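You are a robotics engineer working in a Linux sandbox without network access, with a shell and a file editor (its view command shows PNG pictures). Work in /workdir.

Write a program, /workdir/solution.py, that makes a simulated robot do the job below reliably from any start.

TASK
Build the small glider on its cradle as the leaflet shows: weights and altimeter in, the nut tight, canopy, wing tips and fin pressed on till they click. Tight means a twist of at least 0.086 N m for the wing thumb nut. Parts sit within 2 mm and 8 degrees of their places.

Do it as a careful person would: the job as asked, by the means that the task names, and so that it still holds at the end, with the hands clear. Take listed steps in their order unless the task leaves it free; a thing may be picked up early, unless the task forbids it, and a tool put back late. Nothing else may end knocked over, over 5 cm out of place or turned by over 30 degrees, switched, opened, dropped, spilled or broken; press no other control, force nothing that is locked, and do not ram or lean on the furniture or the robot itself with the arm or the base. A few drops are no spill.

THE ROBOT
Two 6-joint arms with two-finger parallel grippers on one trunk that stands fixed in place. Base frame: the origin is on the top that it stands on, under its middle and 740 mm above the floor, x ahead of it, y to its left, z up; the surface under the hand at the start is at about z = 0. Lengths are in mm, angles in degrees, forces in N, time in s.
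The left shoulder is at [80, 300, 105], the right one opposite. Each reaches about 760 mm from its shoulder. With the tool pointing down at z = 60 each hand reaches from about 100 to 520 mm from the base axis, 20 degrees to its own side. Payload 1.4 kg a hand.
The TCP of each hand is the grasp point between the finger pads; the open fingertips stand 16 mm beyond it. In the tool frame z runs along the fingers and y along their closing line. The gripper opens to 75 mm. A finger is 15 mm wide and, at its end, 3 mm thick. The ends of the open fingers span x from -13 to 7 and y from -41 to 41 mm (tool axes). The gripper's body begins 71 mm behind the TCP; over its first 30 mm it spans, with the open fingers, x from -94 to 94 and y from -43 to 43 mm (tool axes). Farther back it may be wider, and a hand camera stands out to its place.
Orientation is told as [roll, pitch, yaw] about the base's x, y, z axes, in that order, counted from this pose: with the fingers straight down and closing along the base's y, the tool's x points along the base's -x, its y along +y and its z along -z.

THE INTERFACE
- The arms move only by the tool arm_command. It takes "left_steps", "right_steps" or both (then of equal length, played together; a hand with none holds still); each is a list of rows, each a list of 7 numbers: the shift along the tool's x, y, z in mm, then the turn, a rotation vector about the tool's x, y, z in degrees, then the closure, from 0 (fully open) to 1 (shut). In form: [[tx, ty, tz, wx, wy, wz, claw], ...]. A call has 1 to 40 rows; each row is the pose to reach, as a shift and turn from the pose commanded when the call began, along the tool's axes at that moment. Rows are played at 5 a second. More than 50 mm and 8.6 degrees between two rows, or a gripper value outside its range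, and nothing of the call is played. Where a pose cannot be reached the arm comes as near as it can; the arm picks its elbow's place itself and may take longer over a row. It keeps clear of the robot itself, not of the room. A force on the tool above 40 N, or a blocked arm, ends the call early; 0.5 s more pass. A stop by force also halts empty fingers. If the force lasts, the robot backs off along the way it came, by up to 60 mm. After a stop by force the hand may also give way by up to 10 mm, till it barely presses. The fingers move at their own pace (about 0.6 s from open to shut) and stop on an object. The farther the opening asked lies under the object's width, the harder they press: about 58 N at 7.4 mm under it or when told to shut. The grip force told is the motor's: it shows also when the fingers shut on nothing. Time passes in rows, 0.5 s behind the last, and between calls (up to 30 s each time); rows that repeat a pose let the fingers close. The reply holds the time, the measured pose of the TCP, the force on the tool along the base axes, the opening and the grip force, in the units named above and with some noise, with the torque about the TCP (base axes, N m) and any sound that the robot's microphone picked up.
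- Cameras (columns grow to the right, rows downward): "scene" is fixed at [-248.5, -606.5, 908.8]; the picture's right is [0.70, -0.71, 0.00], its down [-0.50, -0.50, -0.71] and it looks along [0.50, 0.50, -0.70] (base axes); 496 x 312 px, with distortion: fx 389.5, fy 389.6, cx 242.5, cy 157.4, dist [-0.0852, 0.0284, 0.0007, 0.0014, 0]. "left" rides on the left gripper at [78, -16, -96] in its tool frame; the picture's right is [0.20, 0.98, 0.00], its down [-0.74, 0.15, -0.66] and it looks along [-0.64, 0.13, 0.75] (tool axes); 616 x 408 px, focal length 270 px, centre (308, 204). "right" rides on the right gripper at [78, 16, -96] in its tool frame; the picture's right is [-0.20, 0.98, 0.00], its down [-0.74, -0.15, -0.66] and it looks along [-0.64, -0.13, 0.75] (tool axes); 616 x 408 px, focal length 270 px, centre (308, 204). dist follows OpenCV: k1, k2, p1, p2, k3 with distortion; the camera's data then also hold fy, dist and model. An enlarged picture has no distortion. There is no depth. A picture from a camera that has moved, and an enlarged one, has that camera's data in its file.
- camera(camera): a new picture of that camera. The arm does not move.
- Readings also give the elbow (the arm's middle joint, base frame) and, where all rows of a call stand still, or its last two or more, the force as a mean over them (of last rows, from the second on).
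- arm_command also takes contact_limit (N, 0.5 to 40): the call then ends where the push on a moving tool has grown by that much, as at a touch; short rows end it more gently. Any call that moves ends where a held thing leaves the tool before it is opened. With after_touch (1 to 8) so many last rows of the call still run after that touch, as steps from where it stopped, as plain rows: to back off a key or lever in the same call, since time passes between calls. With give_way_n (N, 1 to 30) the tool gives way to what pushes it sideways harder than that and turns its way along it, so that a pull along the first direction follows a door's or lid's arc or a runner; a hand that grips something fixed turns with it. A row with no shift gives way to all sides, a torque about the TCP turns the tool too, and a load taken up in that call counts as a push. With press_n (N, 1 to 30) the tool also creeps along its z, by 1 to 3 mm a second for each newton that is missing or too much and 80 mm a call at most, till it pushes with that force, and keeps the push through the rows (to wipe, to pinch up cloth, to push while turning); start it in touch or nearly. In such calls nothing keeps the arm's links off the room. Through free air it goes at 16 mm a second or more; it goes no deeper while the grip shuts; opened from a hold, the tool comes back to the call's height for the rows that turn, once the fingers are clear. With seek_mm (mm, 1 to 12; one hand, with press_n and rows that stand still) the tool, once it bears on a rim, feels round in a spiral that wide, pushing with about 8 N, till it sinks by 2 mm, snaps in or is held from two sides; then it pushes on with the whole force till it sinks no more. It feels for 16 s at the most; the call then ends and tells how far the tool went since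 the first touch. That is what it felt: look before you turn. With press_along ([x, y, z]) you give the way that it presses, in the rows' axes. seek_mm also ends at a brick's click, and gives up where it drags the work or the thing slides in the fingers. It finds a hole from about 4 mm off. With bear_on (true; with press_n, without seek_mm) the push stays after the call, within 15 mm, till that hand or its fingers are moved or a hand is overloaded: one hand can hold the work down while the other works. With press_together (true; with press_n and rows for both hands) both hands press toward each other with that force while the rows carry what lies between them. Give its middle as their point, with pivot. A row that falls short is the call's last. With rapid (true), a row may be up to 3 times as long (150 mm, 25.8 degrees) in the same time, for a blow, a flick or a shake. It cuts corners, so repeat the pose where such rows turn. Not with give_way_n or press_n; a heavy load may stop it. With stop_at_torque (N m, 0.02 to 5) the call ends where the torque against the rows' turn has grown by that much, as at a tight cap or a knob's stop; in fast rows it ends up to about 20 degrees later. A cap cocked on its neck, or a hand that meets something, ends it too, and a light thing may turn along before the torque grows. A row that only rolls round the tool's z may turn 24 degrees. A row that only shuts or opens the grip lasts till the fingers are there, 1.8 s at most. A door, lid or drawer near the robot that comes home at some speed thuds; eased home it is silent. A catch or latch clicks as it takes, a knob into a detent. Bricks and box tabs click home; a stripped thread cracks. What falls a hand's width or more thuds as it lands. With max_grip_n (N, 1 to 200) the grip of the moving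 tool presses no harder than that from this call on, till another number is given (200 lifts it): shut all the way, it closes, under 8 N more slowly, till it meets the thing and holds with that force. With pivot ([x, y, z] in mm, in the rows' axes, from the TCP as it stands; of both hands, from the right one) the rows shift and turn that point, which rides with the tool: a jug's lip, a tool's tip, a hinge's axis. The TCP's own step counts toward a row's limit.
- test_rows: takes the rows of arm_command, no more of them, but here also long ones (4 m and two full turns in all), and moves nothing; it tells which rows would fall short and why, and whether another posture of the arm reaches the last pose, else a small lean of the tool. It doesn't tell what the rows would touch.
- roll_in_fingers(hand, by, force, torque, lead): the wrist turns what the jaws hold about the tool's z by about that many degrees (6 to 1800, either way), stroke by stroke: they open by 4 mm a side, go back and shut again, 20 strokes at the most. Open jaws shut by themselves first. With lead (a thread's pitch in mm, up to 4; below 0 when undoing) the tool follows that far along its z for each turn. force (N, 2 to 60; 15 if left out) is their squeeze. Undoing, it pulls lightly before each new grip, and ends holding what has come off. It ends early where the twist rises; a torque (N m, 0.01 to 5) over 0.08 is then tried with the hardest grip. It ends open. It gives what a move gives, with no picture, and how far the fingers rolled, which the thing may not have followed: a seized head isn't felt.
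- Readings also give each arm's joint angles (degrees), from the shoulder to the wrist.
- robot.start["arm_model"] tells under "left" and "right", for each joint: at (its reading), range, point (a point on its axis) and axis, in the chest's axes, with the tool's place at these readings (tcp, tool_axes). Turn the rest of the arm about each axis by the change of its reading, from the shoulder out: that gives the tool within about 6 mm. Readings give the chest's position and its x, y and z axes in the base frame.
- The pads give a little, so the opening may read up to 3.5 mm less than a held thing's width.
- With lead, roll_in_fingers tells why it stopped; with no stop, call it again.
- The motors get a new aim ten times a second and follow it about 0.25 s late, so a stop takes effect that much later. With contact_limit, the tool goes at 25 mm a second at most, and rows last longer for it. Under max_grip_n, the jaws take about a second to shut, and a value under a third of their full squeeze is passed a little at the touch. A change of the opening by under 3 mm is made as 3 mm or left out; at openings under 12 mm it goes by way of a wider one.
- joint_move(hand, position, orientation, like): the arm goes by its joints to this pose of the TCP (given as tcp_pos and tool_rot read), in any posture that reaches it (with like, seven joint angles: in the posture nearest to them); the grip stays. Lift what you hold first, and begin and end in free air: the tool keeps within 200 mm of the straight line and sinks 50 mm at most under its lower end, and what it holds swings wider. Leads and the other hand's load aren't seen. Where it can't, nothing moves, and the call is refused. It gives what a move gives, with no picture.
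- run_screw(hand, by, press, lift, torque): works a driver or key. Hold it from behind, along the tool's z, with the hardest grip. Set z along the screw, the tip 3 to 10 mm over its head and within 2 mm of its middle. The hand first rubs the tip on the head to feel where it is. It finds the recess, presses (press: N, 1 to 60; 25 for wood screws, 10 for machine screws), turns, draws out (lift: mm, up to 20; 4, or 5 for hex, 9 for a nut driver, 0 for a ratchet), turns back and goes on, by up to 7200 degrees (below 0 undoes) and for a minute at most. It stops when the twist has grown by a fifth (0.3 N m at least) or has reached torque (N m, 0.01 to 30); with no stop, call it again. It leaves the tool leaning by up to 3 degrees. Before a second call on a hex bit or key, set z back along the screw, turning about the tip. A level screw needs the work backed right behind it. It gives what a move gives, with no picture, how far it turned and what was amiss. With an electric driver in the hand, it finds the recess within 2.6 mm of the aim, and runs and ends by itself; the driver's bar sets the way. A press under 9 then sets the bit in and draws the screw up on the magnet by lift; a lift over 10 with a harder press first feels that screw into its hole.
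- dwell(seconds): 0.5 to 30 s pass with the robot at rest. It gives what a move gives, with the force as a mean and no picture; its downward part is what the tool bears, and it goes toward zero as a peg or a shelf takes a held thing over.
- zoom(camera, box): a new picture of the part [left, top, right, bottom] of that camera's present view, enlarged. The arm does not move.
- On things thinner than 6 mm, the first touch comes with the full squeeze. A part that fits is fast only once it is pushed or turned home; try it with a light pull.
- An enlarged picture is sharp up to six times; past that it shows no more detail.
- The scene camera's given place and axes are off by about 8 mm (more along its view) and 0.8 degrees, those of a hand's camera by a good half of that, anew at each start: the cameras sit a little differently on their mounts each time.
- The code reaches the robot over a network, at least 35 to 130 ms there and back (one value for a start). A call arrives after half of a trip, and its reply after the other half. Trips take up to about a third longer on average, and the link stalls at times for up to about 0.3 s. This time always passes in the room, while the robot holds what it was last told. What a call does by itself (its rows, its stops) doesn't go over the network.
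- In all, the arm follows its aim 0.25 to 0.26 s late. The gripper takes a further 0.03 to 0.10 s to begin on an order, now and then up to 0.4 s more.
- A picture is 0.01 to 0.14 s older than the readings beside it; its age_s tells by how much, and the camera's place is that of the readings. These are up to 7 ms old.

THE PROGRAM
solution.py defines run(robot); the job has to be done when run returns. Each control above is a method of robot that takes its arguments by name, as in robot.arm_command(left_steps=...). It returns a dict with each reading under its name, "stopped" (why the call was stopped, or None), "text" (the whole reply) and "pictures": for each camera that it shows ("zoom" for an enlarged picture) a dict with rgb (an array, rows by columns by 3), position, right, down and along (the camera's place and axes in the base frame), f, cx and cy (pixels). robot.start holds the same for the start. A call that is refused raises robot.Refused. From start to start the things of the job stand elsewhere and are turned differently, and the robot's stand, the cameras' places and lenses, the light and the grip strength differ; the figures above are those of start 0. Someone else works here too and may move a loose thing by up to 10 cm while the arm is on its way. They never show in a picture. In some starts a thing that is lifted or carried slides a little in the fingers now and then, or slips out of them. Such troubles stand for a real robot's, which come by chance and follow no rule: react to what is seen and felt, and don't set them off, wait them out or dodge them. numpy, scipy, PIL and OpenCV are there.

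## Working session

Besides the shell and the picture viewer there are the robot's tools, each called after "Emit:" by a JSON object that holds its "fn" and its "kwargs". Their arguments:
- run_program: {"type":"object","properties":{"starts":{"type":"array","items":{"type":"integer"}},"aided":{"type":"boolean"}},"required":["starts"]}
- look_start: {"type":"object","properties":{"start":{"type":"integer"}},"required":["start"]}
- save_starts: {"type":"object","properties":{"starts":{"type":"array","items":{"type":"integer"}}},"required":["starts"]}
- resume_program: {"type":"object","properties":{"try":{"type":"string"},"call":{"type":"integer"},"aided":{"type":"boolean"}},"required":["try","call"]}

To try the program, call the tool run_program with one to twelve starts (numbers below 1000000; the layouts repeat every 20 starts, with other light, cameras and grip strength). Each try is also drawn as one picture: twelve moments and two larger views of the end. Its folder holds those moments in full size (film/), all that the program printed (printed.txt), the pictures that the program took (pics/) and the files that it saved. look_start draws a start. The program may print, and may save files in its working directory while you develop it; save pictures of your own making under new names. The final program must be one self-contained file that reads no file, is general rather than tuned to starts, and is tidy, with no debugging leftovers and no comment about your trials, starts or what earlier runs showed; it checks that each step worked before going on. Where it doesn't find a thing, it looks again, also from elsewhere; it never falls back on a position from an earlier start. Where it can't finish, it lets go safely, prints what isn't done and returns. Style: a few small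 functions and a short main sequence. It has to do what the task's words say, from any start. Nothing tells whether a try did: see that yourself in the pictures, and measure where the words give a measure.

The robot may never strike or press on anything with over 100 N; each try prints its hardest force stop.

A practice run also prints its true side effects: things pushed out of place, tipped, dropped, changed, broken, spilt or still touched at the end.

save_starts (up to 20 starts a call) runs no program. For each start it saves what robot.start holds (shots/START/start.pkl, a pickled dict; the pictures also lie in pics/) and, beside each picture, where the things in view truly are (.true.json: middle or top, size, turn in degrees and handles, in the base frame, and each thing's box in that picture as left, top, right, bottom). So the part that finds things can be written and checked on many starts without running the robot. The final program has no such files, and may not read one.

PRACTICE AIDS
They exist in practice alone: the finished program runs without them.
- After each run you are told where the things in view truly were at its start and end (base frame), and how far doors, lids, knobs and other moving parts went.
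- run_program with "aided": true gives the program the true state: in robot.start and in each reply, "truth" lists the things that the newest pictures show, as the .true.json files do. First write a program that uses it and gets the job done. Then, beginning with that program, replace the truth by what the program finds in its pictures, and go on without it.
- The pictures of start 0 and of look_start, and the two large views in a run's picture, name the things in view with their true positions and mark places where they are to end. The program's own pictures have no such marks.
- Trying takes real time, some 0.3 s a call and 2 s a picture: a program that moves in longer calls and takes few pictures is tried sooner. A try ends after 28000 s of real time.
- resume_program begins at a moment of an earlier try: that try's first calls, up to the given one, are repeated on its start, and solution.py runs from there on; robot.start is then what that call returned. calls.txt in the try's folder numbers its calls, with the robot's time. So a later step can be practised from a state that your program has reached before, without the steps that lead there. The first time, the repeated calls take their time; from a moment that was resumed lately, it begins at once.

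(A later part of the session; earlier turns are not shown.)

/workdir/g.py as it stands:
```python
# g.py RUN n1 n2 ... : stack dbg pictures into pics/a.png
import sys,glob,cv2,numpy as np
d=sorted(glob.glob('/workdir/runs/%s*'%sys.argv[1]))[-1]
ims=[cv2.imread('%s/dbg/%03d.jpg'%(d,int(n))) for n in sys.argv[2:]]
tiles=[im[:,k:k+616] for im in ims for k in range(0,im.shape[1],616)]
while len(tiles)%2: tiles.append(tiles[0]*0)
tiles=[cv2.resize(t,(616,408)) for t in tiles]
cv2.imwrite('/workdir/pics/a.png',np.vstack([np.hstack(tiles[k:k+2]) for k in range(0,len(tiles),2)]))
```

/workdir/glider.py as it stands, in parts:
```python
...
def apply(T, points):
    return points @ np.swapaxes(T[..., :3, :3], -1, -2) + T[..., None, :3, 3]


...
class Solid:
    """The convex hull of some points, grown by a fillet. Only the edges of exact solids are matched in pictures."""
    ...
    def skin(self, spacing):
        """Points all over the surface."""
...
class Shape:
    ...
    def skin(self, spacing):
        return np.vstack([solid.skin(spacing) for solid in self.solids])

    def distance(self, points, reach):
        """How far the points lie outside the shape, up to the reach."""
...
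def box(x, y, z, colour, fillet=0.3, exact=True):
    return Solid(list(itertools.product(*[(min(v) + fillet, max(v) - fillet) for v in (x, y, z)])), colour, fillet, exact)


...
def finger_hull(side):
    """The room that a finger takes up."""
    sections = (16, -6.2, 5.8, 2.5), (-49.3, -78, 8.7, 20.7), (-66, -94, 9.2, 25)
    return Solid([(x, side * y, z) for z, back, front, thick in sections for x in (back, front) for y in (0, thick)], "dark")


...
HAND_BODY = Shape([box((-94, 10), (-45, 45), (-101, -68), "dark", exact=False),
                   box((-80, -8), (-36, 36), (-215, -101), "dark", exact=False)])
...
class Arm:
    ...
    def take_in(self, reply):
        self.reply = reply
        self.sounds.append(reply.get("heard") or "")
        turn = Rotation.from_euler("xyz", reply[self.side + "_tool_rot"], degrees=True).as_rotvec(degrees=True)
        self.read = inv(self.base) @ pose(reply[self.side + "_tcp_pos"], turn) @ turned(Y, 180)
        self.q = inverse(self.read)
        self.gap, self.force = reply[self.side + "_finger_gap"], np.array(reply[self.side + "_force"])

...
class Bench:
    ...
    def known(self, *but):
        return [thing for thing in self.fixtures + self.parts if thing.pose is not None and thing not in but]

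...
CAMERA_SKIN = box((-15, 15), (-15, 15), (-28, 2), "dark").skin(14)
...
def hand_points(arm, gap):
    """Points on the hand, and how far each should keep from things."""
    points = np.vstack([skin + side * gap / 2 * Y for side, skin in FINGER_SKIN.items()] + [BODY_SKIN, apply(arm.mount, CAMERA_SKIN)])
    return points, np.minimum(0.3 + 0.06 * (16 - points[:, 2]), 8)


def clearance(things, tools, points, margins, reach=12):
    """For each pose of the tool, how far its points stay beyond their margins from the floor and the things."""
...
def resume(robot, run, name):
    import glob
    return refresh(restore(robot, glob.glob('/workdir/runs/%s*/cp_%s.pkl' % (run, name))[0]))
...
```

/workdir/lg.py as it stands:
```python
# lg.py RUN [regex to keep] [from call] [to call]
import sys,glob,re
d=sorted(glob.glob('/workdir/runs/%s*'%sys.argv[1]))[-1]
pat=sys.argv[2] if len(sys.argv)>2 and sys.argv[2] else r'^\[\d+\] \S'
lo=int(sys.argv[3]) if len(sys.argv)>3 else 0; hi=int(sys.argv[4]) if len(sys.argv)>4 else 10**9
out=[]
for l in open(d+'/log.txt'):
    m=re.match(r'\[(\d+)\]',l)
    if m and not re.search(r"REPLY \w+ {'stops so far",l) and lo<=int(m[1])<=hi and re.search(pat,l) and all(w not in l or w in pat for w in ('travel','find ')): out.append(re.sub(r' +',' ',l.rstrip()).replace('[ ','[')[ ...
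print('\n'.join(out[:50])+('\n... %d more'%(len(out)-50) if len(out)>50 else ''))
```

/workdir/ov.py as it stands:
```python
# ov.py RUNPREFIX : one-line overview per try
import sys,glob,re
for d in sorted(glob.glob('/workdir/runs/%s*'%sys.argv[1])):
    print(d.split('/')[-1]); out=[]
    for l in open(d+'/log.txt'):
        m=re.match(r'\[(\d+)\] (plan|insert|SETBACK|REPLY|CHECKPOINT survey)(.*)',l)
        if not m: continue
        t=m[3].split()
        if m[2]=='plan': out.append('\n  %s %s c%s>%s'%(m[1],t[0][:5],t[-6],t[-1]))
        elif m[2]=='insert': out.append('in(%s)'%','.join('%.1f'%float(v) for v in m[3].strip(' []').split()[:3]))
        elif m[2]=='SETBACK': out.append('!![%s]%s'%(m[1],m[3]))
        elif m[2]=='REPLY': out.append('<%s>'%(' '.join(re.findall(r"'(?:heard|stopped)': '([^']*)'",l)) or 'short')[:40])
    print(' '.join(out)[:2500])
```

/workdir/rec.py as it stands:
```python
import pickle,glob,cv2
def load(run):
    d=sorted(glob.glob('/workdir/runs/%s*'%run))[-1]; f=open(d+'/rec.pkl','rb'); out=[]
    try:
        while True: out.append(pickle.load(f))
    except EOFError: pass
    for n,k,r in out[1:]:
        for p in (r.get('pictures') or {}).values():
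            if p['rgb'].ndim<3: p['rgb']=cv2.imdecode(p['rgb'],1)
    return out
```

```bash
cd /workdir && python ov.py 043 | cut -c1-330; python lg.py 043_start62 'plan|look|grip|gap|insert|sink|seat|second' 135 215 | cut -c1-150
```

```text
043_start34

  46 front c2.3>0 in(-0.3,0.1,5.1) 
  89 rear c14.6>0 !![93] rear weight it is not where it was 
  111 rear c9.6>0 in(0.4,0.7,3.6) 
  164 altim c7.6>0 in(0.4,0.0,3.2) 
  218 canop c2.0>0 in(0.4,0.8,3.9) in(-0.3,0.2,1.8) <snap> 
  311 wing c0.7>0 in(0.3,0.2,0.8) 
  361 washe c4.8>0 in(0.4,0.5,2.6) 
  404 nut c2.6>0 in(-0.0,-0.2,5.0) 
  574 green c0.5>0 in(0.2,-0.6,1.6) <snap> 
  628 red c0.4>0 in(0.0,0.3,1.6) <snap> 
  672 tailp c2.7>0 in(-0.1,-0.1,2.5) 
  737 fin c6.2>1 
  771 fin c0.9>0 in(1.1,0.0,1.5) <snap>
043_start57

  45 front c2.4>0 in(0.2,-0.5,4.9) 
  97 rear c2.4>0 in(-0.5,-0.4,2.8) 
  142 altim c2.6>0 in(0.7,-0.1,5.3) 
  187 canop c6.3>0 !![200] canopy the hand meets something 
  210 canop c8.2>5 
  243 canop c2.1>0 in(0.7,-0.0,1.7) <snap> 
  299 nut c8.3>1 
  334 wing c1.4>0 in(0.4,0.2,1.4) 
  376 washe c5.3>0 in(0.7,0.3,1.2) 
  423 nut c3.1>0 in(-0.2,0.3,4.0) 
  654 green c0.4>0 in(-0.2,-0.4,1.6) <snap> 
  709 red c0.4>0 in(-0.1,-0.2,1.4) <snap> 
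  766 tailp c15.8>14 
  797 tailp c10.4>0 !![820] tailplane it is gripped at the wrong height 
  831 tailp c13.1>0 !![853] tailplane it is gripped at the wrong height 
  864 tailp c14.6>0 in(0.5,0.2,4.7) 
  924 fin c8.6>1 
  957 fin c4.4>0 in(0.8,0.3,1.7) <stopped in row 4 (right hand): the arm w> !![1026] fin stopped in row 4 (right hand): the arm was blocked; the commanded pose is now the measured one
043_start62

  49 front c11.3>0 in(-0.7,-0.5,4.6) 
  104 rear c2.3>0 in(-0.4,0.6,4.7) 
  146 altim c22.0>1 
  184 altim c2.6>0 in(0.9,0.3,15.2) in(1.0,0.5,15.2) in(0.9,0.7,15.1) in(0.1,-0.8,15.3) in(1.8,0.7,15.1) in(-0.2,0.4,15.2) !![378] altimeter it does not go in 
  398 altim c2.6>0 in(0.2,-0.2,14.5) in(0.4,0.4,15.1) in(0.5,2.0,15.5) in(0.2,-0.6,15.1) in(1.6,0.2,15.1) in(-0.8,0.2,15.3) !![606] altimeter it does not go in 
  626 altim c2.6>0 in(0.0,0.5,14.8) in(0.2,-0.1,15.1) in(0.9,2.0,15.2) in(0.8,0.3,15.1) in(2.1,0.5,15.1) in(-0.2,0.5,15.1) !![864] altimeter it does not go in 
  884 altim c2.6>0 in(0.7,-0.2,15.6) in(0.3,0.3,15.6) in(-0.1,1.4,15.5) in(0.6,-1.2,15.5) in(0.9,-0.6,15.6) in(0.2,0.3,15.4) !![1068] altimeter it does not go in 
  1088 altim c2.6>0 in(0.7,-0.5,16.3) in(1.5,0.4,15.6) in(0.3,1.5,15.6) in(0.7,-1.0,15.6) in(1.5,0.0,15.7) in(-0.4,0.6,15.6) !![1280] altimeter it does not go in 
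  1300 altim c2.6>0 in(0.9,0.3,15.9) in(0.9,0.4,15.5) in(0.4,2.3,15.5) in(0.1,-0.2,15.3) in(1.9,0.3,15.4) in(-2.1,0.8,16.1) !![1495] altimeter it does not go in 
  1514 altim c2.6>0 in(-0.0,-0.7,15.9) in(-0.0,0.3,15.5) in(0.8,1.7,15.6) in(1.3,-0.4,15.5) in(1.8,0.7,15.5) in(0.3,0.4,15.4) !![1722] altimeter it does not go in 
  1742 altim c2.6>0 in(0.7,0.4,16.4) in(1.4,0.3,15.9) in(1.0,1.9,15.8) in(0.9,-0.8,15.8) in(1.1,0.5,15.8) in(0.8,1.1,15.7) !![1936] altimeter it does not go in
043_start85

  52 front c2.4>0 in(-0.7,0.3,4.0) 
  96 rear c4.0>0 in(-0.3,-0.7,4.8) 
  141 altim c3.2>0 in(0.2,0.3,4.0) 
  187 canop c6.3>3 
  220 canop c2.2>0 in(-1.5,-0.9,4.5) <snap> 
  280 wing c2.5>0 in(0.3,0.3,1.5) 
  336 washe c5.3>0 in(1.0,0.4,-0.4) !![379] nut there is no way to grasp it 
  389 nut c17.7>0 in(1.5,0.4,8.8) in(1.5,-0.6,8.8) in(0.3,2.1,8.6) in(1.3,-2.1,8.9) in(2.4,-0.0,8.8) in(-0.1,0.7,8.9) !![592] nut it does not go in 
  613 nut c3.1>0 in(-0.2,0.7,5.3) 
  820 green c0.4>0 in(0.1,-0.9,2.6) <snap> 
  872 red c0.6>0 in(-0.1,0.1,1.7) <snap> 
  914 tailp c16.1>14 
  946 tailp c9.7>0 in(-0.3,0.4,2.2) 
  1017 fin c4.4>0 <short> !![1033] fin the arm fell short <short> in(0.9,-0.1,1.8) <stopped in row 4 (right hand): the arm w> !![1085] fin stopped in row 4 (right hand): the arm was blocked; the commanded pose is now the measured one
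[136] sink above 6.2 push 0.0 [0.7 0.1 -6.2 0.3 -1. 0.1] [-1.4 0.5 -0.7] [-0.03 0.45 -0.14 0.03 0.08 0.12]
[137] sink above -0.5 push 0.0 [-0.5 -0.8 0.5 0.1 -0.4 0.2] [1.4 1.7 1.3] [0. -0.28 0.42 -0.39 0.09 -0.09]
[140] look #36 r trust 0.95 [-0.2 -0.3 -0.1 0. 0.1 -0. ] altim:0.68/27 grip [0. 0. 0. 0. 0. 0.]
[140] insert [-0.38 0.58 4.72 -0.16 0.48 -0.18]
[146] look #37 r trust 0.95 [1.1 -0.3 -0.4 0.1 -0.1 -0.2]
[146] seated [0.13 -0.18 0.99 -0.1 -0.16 0.38] False
[146] plan altimeter 22.0 12.4 2.6 0.5 2.4 1
[150] look #38 r trust 0.93 [0.3 -1.6 1.1 -0. -0.1 0.1]
[155] look #39 r trust 0.88 [-1. 0.4 -0.6 0. -0.1 0.2]
[166] gap 10.9 12
[169] look #40 r trust 0.82 [1.1 -1. -0.3 -0. -0.3 -0.4]
[169] grip [0.1 0.31 -3.79 -0.44 0.58 -0.16] True 2.9
[174] look #41 r trust 0.94 [0.2 -2.7 0.4 -0.2 -0.4 -0.4] grip [0. 0. 0. 0. 0. 0.]
[184] look #42 r trust 0.80 [-1. 0.6 -0.2 -0.1 0.1 0.2] altim:0.59/203
[184] plan altimeter 2.6 0.0 0.2 2.4 2.4 0
[189] look #43 r trust 0.88 [-1.6 1. -0.5 -0.2 0. 0.3]
[193] look #44 r trust 0.82 [0.2 -0.3 -0.6 0. 0. -0.2] altim:0.68/250
[199] gap 10.9 12
[202] look #45 r trust 0.91 [-0. 0.2 0.2 0. 0. -0.1]
[202] grip [-1.11 0.26 -2.08 -0.03 -0.04 0.08] True 2.2
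[203] seat [(np.float64(0.4), 0)]
[207] look #46 r trust 0.95 [-0.1 0.6 0. -0. 0. 0.1] altim:0.95/93 grip [0.1 -0.1 0.1 0. 0. -0.1]
```

```bash
cd /workdir && python lg.py 043_start62 'find alti' | cut -c1-200; python g.py 043_start62 39 42 44
```

```text
[17] find altimeter [[0.84, 0.84, 1.0], [0.79, 0.79, 1.0], [0.25, 0.25, 1.0]] flipped 0.25 [0.2 144.8 8.8 -0.1 -0.1 38.6] #5
[26] find altimeter [[1.27, 0.9, 1.0], [1.27, 0.88, 1.0], [0.24, 0.16, 1.0]] flipped 0.24 [-8.8 137.2 19.7 -33.4 85.4 33. ] #10
```

View /workdir/pics/a.png

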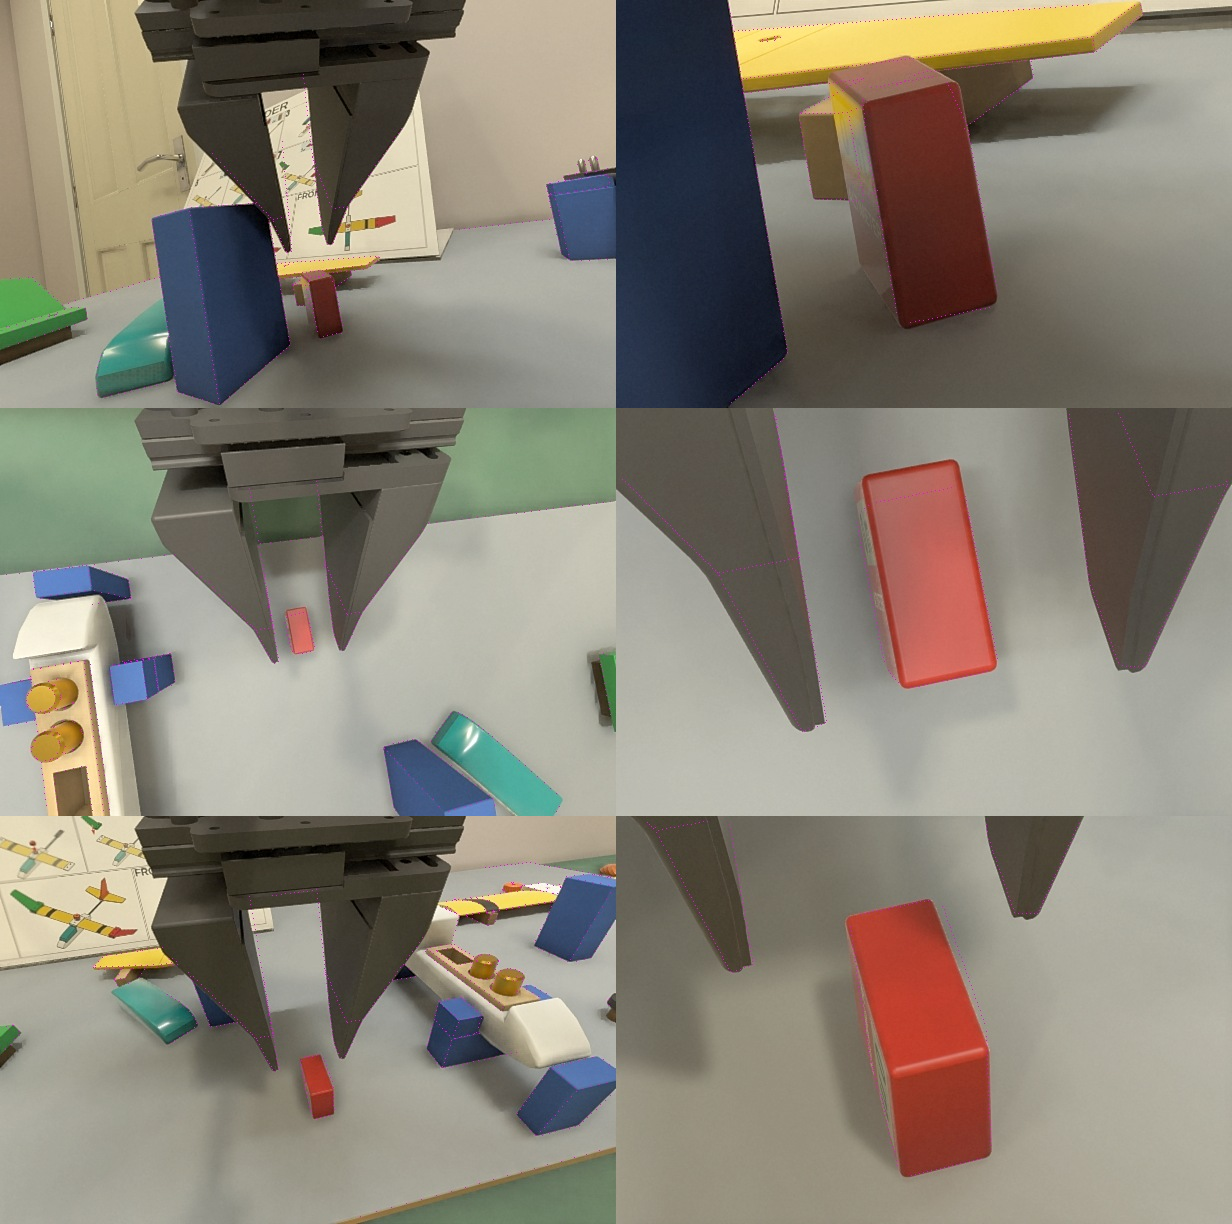

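```bash
cd /workdir && python lg.py 043_start57 'plan|SETBACK|hover' 187 200 | cut -c1-130;  python lg.py 043_start57 'plan|SETBACK|grip |gap|dip' 797 890 | cut -c1-130 | grep -v look; python lg.py 043_start57 'plan|SETBACK|insert|press|seat|REPLY|travel|dip' 985 1040 | cut -c1-130
```

```text
[187] plan canopy 6.3 0.8 2.0 3.5 2.0 0
[191] hover 0 [3.07 -1.73 -0.02 -1.7 -6.12 0.8 ] above 24.0 lead [0.07 0. -0.18 -0.09 0.02 0.15]
[192] hover 1 [-1.42 0.07 -0.01 0.12 0.07 0.33] above 1.8 lead [0.02 0. -0.08 -0.04 -0.02 -0.04]
[195] hover 0 [0.93 -1.39 -0.02 -0.39 -2.39 0.11] above 13.2 lead [0.02 0. -0.08 -0.04 -0.02 -0.04]
[196] hover 1 [0.29 -0.6 -0.01 -0.36 -1.25 -0.05] above 8.8 lead [-0.01 0.35 0.4 -0.62 -0.01 -0.05]
[197] hover 2 [0.26 -0.69 -0.01 -0.21 -0.92 -0.04] above 8.6 lead [-0.07 0.81 0.73 -1.03 -0.01 -0.09]
[198] hover 3 [0.33 -0.48 -0.01 0.11 -0.81 0.05] above 8.3 lead [-0.18 1.31 0.98 -1.34 -0.14 -0.22]
[199] hover 4 [0.14 -0.27 -0.01 0.03 -0.71 0.06] above 7.9 lead [-0.25 1.78 1.23 -1.63 -0.23 -0.32]
[200] hover 5 [-0.01 -0.06 -0.01 0.02 -0.87 0.05] above 7.8 lead [-0.31 2. 1.55 -1.99 -0.32 -0.4 ]
[200] SETBACK canopy the hand meets something
[797] plan tailplane 10.4 5.0 1.4 4.0 2.9 0
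[810] dip above 10.0 [0.2 -2. -10. -1.7 0. -0.1] [0. -0.5 -0.3] [0.03 0.32 -0.09 0.11 0.14 0.01]
[811] dip above 3.7 [0.2 -1.2 -3.7 -0.8 -0. -0.1] [-0.5 -1. 1.5] [0. 0.59 -0.09 0.18 0.05 0.02]
[812] dip above 3.7 [0.1 -1.2 -3.7 -0.8 -0. -0.1] [-1.2 -0.3 1.9] [0.02 1. -0.08 0.18 0.05 0.04]
[813] dip above 3.3 [0.1 -0.9 -3.3 -0.5 0.3 -0.2] [-0.6 -1.2 1.6] [-0.09 1.26 -0.12 0.15 -0.33 0.04]
[814] dip above 2.9 [-0.4 -0.9 -2.9 -0.4 0.4 -0.3] [-2.4 -2.3 3.5] [-0.05 1.63 -0.1 0.18 -0.41 0.15]
[815] dip above 2.8 [-0.6 -0.7 -2.8 -0.2 0.4 -0.3] [-1.4 -1.7 3.5] [-0.01 1.95 0.03 -0.02 -0.39 0.2 ]
[817] gap 46.8 48
[820] grip [-1.48 -0.08 1.45 -0.25 -1.28 0.28] True 1.8
[820] SETBACK tailplane it is gripped at the wrong height
[831] plan tailplane 13.1 7.2 2.6 3.3 3.3 0
[843] dip above 15.6 [0. -3. -15.6 -2.1 0. -0. ] [-0.7 -1.5 1.3] [0.02 0.57 0.23 -0.39 0.21 -0.01]
[844] dip above 4.3 [0.3 -1.7 -4.3 -0.7 -0.1 -0. ] [-0.8 -0.4 0.2] [-0.04 0.51 0.25 -0.22 0.21 -0.07]
[845] dip above 4.2 [0.5 -1.7 -4.2 -0.6 -0. -0.1] [-1.1 0.8 1.9] [-0.09 0.98 0.18 -0.18 0.12 0.03]
[846] dip above 3.9 [0.1 -1. -3.9 -0.3 0.4 -0.1] [-0.8 -1.3 2.5] [-0.14 1.29 0.1 -0.25 -0.34 -0.08]
[847] dip above 3.5 [-0.4 -0.9 -3.5 -0.1 0.5 -0.2] [-0.2 0.3 3.1] [-0.09 1.75 0.1 -0.24 -0.41 0.08]
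[848] dip above 2.7 [-0.5 -0.8 -2.7 0.4 1.2 -0.5] [-0.3 -1.2 2.8] [-0.28 1.85 0.07 -0.26 -1.24 0.11]
[850] gap 47.1 48
[853] grip [-2.37 -0.19 0.77 -0.13 -1.96 0.28] True 1.8
[853] SETBACK tailplane it is gripped at the wrong height
[864] plan tailplane 14.6 6.2 3.2 5.2 3.3 0
[875] dip above 11.1 [-0.5 -1.6 -11.1 -1.7 0.3 0.1] [-0.3 -0.1 0.2] [0.05 0.38 -0.05 0. 0.06 0.02]
[876] dip above 4.2 [-0.1 -0.6 -4.2 -0.8 0.1 0.1] [-0.1 -1.6 0.6] [0.04 0.71 -0.11 0.08 0.12 -0.04]
[877] dip above 4.0 [-0.3 -0.4 -4. -0.8 0. 0.2] [-0.5 -1.1 0.8] [0.07 1.1 -0.05 -0.01 0.12 -0.09]
[878] dip above 3.6 [-0. -0.6 -3.6 -0.5 0.2 0.1] [-0.2 -1. 2.1] [-0.04 1.3 0.19 -0.24 -0.06 -0.08]
[879] dip above 3.4 [-0. -0.6 -3.4 -0.5 0.2 -0. ] [0.3 -0.5 3.8] [-0.04 1.84 0.07 -0.07 -0.05 0.06]
[880] dip above 3.2 [-0.5 -0.4 -3.2 -0.2 0.5 -0.1] [-0.6 -1. 3.9] [-0.1 2.12 0.2 -0.19 -0.43 0.16]
[882] gap 46.8 48
[885] grip [3.71 -0.21 -1.63 -0.27 1.82 0.34] True 1.2
[985] dip above 0.8 [-1.1 0.4 -0.8 0.3 0.2 -0. ] [-0.9 0.6 2.1] [-0.09 1.46 0.21 0.08 -0.07 0.02]
[986] press 12 [0.1 0. 11.3] [-49.44 75.55 80.18]
[1014] dip above 6.6 [-0.4 0.1 -6.6 -0.4 0.6 0.2] [0.5 -0.3 -1.3] [0.04 -0.03 -0.47 0.42 -0.08 -0.16]
[1015] dip above 6.4 [-0. -0.5 -6.4 -0.2 0.4 0.3] [1.1 0.1 1.1] [-0.04 0.63 0.27 -0.23 -0.13 -0.29]
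[1016] dip above 2.2 [0.8 -0.6 -2.2 0. 0.1 0.2] [-1.8 -0.4 -0.4] [-0.09 0.89 -0.03 -0.07 -0.1 -0.24]
[1017] dip above 0.3 [0.4 -0.5 -0.3 0.1 -0.1 0.2] [-1.2 -0.5 -0.2] [-0.07 0.84 0.03 -0.05 -0.14 -0.23]
[1021] insert [0.83 0.27 1.74 -0.1 -0.31 0.23]
[1022] press 6 [-3.5 -1.6 4. ] [155.62 -0.08 62.21]
[1023] press 9 [-2.2 -1.5 7.6] [154.67 0.98 60.89]
[1024] press 12 [-1.3 -1.8 10.5] [153.54 0.64 59.21]
[1025] press 15 [-0.3 -0.9 13.3] [153.22 -0.14 57.71]
[1026] REPLY arm_command {'stopped': 'stopped in row 4 (right hand): the arm was blocked; the commanded pose is now the measured o
[1026] SETBACK fin stopped in row 4 (right hand): the arm was blocked; the commanded pose is now the measured one
[1031] travel left 1 0.0
[1033] travel right 1 0.0
[1035] travel left 1 0.0
[1039] seated [-0.2 0.19 0.83 -0.05 -0.26 0.25] True
[1039] travel left 1 0.0
```

```bash
cd /workdir && python lg.py 043_start85 'plan|SETBACK|look|grip |gap|insert|seat|second' 379 480 | cut -c1-130; python lg.py 043_start85 'plan|SETBACK|insert|press|seat|REPLY|travel' 1017 1090 | cut -c1-150;  grep REPLY runs/043_start85/log.txt | tail -3 | cut -c1-600
```

```text
[379] look #75 l trust 0.91 [-0.5 -0.3 -0.1 0. -0. -0. ]
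[379] seated [0.44 0.22 0. 0.12 0.03 0.3 ] False
[379] SETBACK nut there is no way to grasp it
[389] look #76 l trust 0.95 [0.9 1. 0.9 0. 0.2 0.3]
[389] plan nut 17.7 12.7 2.6 2.5 2.1 0
[393] look #77 l trust 0.94 [-1.5 -2.4 0.1 -0.3 0.1 -0.7]
[400] look #78 l trust 0.95 [1.6 2.7 -1. -0.1 0. 0.3]
[413] gap 22.7 24
[416] look #79 l trust 0.93 [0.3 0.3 0.9 0. -0.2 0.1]
[416] grip [1.4 -0.26 0.65 0.33 0.79 -0.14] True 1.3
[417] seat [(np.float64(0.5), 0)]
[422] look #80 l trust 0.92 [2.3 -0.5 0.5 0.2 -0. 0.1] nut:0.98/125 grip [0. 0. 0.1 -0.2 -0.2 0. ]
[431] look #81 l trust 0.91 [-0.6 -0.6 -0.5 0.1 0. -0.1] nut:0.99/165 grip [-0. -0. -0. 0. 0.2 -0. ]
[436] look #82 l trust 0.91 [0.2 -0. 0.4 -0.1 -0. 0.1] nut:0.97/165 grip [0. -0. 0. -0. 0. 0.]
[449] look #83 l trust 0.91 [1.3 0.9 1.8 0.1 -0.5 0.1] nut:0.97/162 grip [-0. 0. -0. 0. 0.2 -0. ]
[449] insert [1.48 0.37 8.76 0.11 -0.71 0.05]
[454] look #84 l trust 0.93 [-0.9 -0.5 -1.9 -0.1 0.5 -0.1] nut:0.99/127 grip [0. 0. 0. -0.1 -0.6 0.1]
[458] look #85 r trust 0.78 [0.5 -0.1 -0.4 0.3 -0.1 -0.1] wing:0.66/552 tailp:0.35/88
[458] second opinion 0.8 7 [1. 1. 1. 0.96] #86
[462] look #87 l trust 0.92 [0. -0.2 0.2 -0.1 -0. -0.1] nut:1.00/126 grip [-0. 0. -0. -0. -0.1 0. ]
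[469] look #88 l trust 0.91 [-0.7 -1. -0.2 0. -0. -0.1] nut:0.98/167 grip [-0. -0. -0. 0.1 0.5 -0.1]
[1017] seated [-0.47 -0.02 0.48 0.43 0.19 0.22] False
[1017] plan fin 4.4 0.6 3.2 0.6 0.6 0
[1017] travel left 1 0.0
[1018] travel right 1 0.0
[1033] REPLY arm_command {} []
[1033] SETBACK fin the arm fell short
[1035] REPLY arm_command {} []
[1038] seat [(np.float64(0.6), 0)]
[1038] travel right 1 0.0
[1040] travel left 1 0.0
[1046] press 12 [1.7 -1. 12.2] [-51.22 75.26 80.13]
[1081] insert [0.94 -0.06 1.76 0.05 0.17 0.12]
[1082] press 6 [-0.1 -0.9 5. ] [155.94 -0.23 64.03]
[1083] press 9 [0.7 1.8 10. ] [155.66 -0.28 62.98]
[1084] press 12 [0.2 -1.5 12.1] [153.87 -0.4 61.64]
[1085] REPLY arm_command {'stopped': 'stopped in row 4 (right hand): the arm was blocked; the commanded pose is now the measured one', 'heard': 'snap'
[1085] SETBACK fin stopped in row 4 (right hand): the arm was blocked; the commanded pose is now the measured one
[1090] travel left 1 0.0
[1033] REPLY arm_command {} []
[1035] REPLY arm_command {} []
[1085] REPLY arm_command {'stopped': 'stopped in row 4 (right hand): the arm was blocked; the commanded pose is now the measured one', 'heard': 'snap', 'stopped in row 4 (right hand)': 'the arm was blocked; the commanded pose is now the measured one'} ['heard: snap', 'stops so far: 1', 'stopped in row 4 (right hand): the arm was blocked; the commanded pose is now the measured one']
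```

```bash
cd /workdir && cat > t.py <<'E'
from glider import *
import rec
calls=rec.load('043_start57')
class R: start={}
b=resume(R,'043_start57','p2_2'); a=b.arms[0]
sk=Shape([box((-59.9, -20.2), (152.1, 175.7), (9, 74), "blue")]).skin(1.5)
for n in (192,196,198,200):
    a.take_in(calls[n][2]); T=a.tool
    P=apply(inv(T),sk); print(n,T[:3,3],T[:3,2],T[:3,0],a.force,a.gap,a.q)
    for name,sh,off in [(1,Shape([finger_hull(1)]),a.gap/2*Y),(-1,Shape([finger_hull(-1)]),-a.gap/2*Y),('body',HAND_BODY,0),('cam',Shape([Solid(apply(a.mount,CAMERA_SKIN),'dark')]),0)]:
        d=sh.distance(P-off,60); k=d.argmin()
        if d[k]<50: print('   ',name,'dist %.1f'%d[k],'at',(P[k]-off).round(1))
    pts,m=hand_points(a,a.gap)
    print('   ',{t.name:clearance([t],T[None],pts,0*m,30)[0].round(1) for t in b.known()if clearance([t],T[None],pts,0*m,30)[0]<29})
c=rec.load('043_start85')
for n in (1033,1035): print([l for l in c[n][2]['text'].split('\n') if 'reach' in l or 'angles' in l], np.array(c[n][1]['right_steps'])[[0,-1]])
E
python t.py; python g.py 043_start57 44 45
```

```text
192 [-79.82 196.56  52.45] [ 0.05  0.07 -1.  ] [-0.15 -0.99 -0.08] [-0.3  0.2  0.9] 33.0 [-14.37   3.37 117.52  56.67  85.73 -97.78]
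    1 dist 37.8 at [ 21.2 -37.8  42.7]
    -1 dist 6.6 at [ 14.1 -18.8 -21.4]
    body dist 44.3 at [ 39.  -27.4 -23.7]
    {'board': np.float64(8.4), 'leaflet': np.float64(26.3), 'fuselage': np.float64(26.3), 'camera mast': np.float64(26.3), 'front weight': np.float64(26.3), 'rear weight': np.float64(26.3), 'altimeter': np.float64(26.3), 'canopy': np.float64(6.4), 'wing': np.float64(26.3), 'washer': np.float64(26.3), 'nut': np.float64(26.3), 'green wing tip': np.float64(26.3), 'red wing tip': np.float64(26.3), 'tailplane': np.float64(26.3), 'fin': np.float64(26.3)}
196 [-80.   195.98  48.05] [ 0.05  0.08 -1.  ] [-0.15 -0.99 -0.09] [0.7 1.1 5.5] 33.0 [-14.65   3.49 118.43  55.51  85.48 -98.23]
    1 dist 37.8 at [ 20.4 -37.8  38.3]
    -1 dist 5.5 at [ 13.2 -19.1 -25.6]
    body dist 39.9 at [ 38.  -27.6 -28.1]
    {'board': np.float64(7.1), 'leaflet': np.float64(21.8), 'fuselage': np.float64(21.8), 'camera mast': np.float64(21.8), 'front weight': np.float64(21.8), 'rear weight': np.float64(21.8), 'altimeter': np.float64(21.8), 'canopy': np.float64(2.0), 'wing': np.float64(21.8), 'washer': np.float64(21.8), 'nut': np.float64(21.8), 'green wing tip': np.float64(21.8), 'red wing tip': np.float64(21.8), 'tailplane': np.float64(21.8), 'fin': np.float64(21.8)}
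198 [-80.12 195.9   47.61] [ 0.06  0.07 -1.  ] [-0.15 -0.99 -0.08] [-1.3  1.7 10.2] 33.0 [-14.46   3.13 118.99  54.84  85.83 -97.93]
    1 dist 37.7 at [ 20.  -37.7  38.2]
    -1 dist 5.5 at [ 13.1 -19.4 -25.7]
    body dist 39.9 at [ 38.  -28.  -28.1]
    {'board': np.float64(7.2), 'leaflet': np.float64(21.3), 'fuselage': np.float64(21.3), 'camera mast': np.float64(21.3), 'front weight': np.float64(21.3), 'rear weight': np.float64(21.3), 'altimeter': np.float64(21.3), 'canopy': np.float64(1.5), 'wing': np.float64(21.3), 'washer': np.float64(21.3), 'nut': np.float64(21.3), 'green wing tip': np.float64(21.3), 'red wing tip': np.float64(21.3), 'tailplane': np.float64(21.3), 'fin': np.float64(21.3)}
200 [-79.9  195.51  47.03] [ 0.06  0.07 -1.  ] [-0.15 -0.99 -0.08] [-0.3  2.2 14. ] 33.0 [-14.57   3.42 118.8   54.96  85.76 -98.05]
    1 dist 37.6 at [ 19.7 -37.6  37.5]
    -1 dist 5.0 at [ 12.7 -19.1 -26.4]
    body dist 39.2 at [ 37.6 -27.7 -28.8]
    {'board': np.float64(6.7), 'leaflet': np.float64(20.8), 'fuselage': np.float64(20.8), 'camera mast': np.float64(20.8), 'front weight': np.float64(20.8), 'rear weight': np.float64(20.8), 'altimeter': np.float64(20.8), 'canopy': np.float64(1.0), 'wing': np.float64(20.8), 'washer': np.float64(20.8), 'nut': np.float64(20.8), 'green wing tip': np.float64(20.8), 'red wing tip': np.float64(20.8), 'tailplane': np.float64(20.8), 'fin': np.float64(20.8)}
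['left_joint angles: [-14.7, -14.7, 0.0, 100.4, 79.6, 90.2, 0.4]', 'right_joint angles: [13.2, -43.8, 0.0, 154.0, 29.1, 99.8, 7.3]', "right hand out of reach, approached as far as the arm can: row 6 (row 6: the arm would meet the robot's body; short by 3.0 mm and 0.0 degrees)"] [[  2.88  -0.54   1.67   0.5    0.32   0.04   1.  ]
 [-21.67  -1.92 -24.45   0.14   0.42  -0.18   1.  ]]
['left_joint angles: [-14.7, -14.7, 0.0, 100.4, 79.7, 90.2, 0.4]', 'right_joint angles: [13.4, -44.0, 0.0, 154.0, 29.3, 99.9, 7.3]', "right hand out of reach, approached as far as the arm can: row 2 (row 2: the arm would meet the robot's body; short by 4.0 mm and 0.0 degrees)"] [[  0.57  -0.06   0.44   0.42  -0.09   0.29   1.  ]
 [-23.43  -1.64 -26.22   0.07   0.     0.07   1.  ]]
```

```bash
cd /workdir && ls && wc -l src/*.py && cat build.py && cat ed.py
```

```text
__pycache__
arm0.py
ba.pkl
ba.py
ba2.py
build.py
dev.py
e.py
ed.py
ff.py
final.py
fingerP.pkl
fr.py
g.py
glider.py
kin.py
lg.py
mc.py
model0.py
old
ov.py
pf.py
pics
rec.py
rect.py
resume.txt
rp.py
runs
sc.py
sc2.py
sheet.py
shots
show.py
solution.py
src
start0
t.py
tab.py
tplan.py
vis.py
  225 src/a_geom.py
  254 src/b_kit.py
  176 src/c_pic.py
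  194 src/d_arm.py
  227 src/e_see.py
  161 src/f_plan.py
  131 src/g_move.py
  355 src/h_skills.py
  116 src/i_main.py
   87 src/z_dev.py
 1926 total
import glob,sys,re
src=''.join(open(f).read() for f in sorted(glob.glob('/workdir/src/[a-y]_*.py')))
open('/workdir/glider.py','w').write(src+open('/workdir/src/z_dev.py').read())
final=''.join(l for l in src.splitlines(True) if not re.match(r'\s*(note|checkpoint)\(',l)).rstrip()+'\n'
compile(final,'final','exec'); open('/workdir/final.py','w').write(final)
open('/workdir/solution.py','w').write(final if sys.argv[1:]==['final'] else "import sys, shutil\nshutil.copy('/workdir/glider.py', 'glider_used.py')\nsys.path.insert(0, '/workdir')\nfrom glider import run\n")
def sub(p,*pairs):
    p='/workdir/src/'+p; s=open(p).read()
    for a,b in pairs:
        assert a in s,(p,a); s=s.replace(a,b)
    open(p,'w').write(s)
def cut(p,start,end,new):
    p='/workdir/src/'+p; s=open(p).read(); i=s.index(start); j=s.index(end,i) if end else len(s)
    open(p,'w').write(s[:i]+new+s[j:])
```

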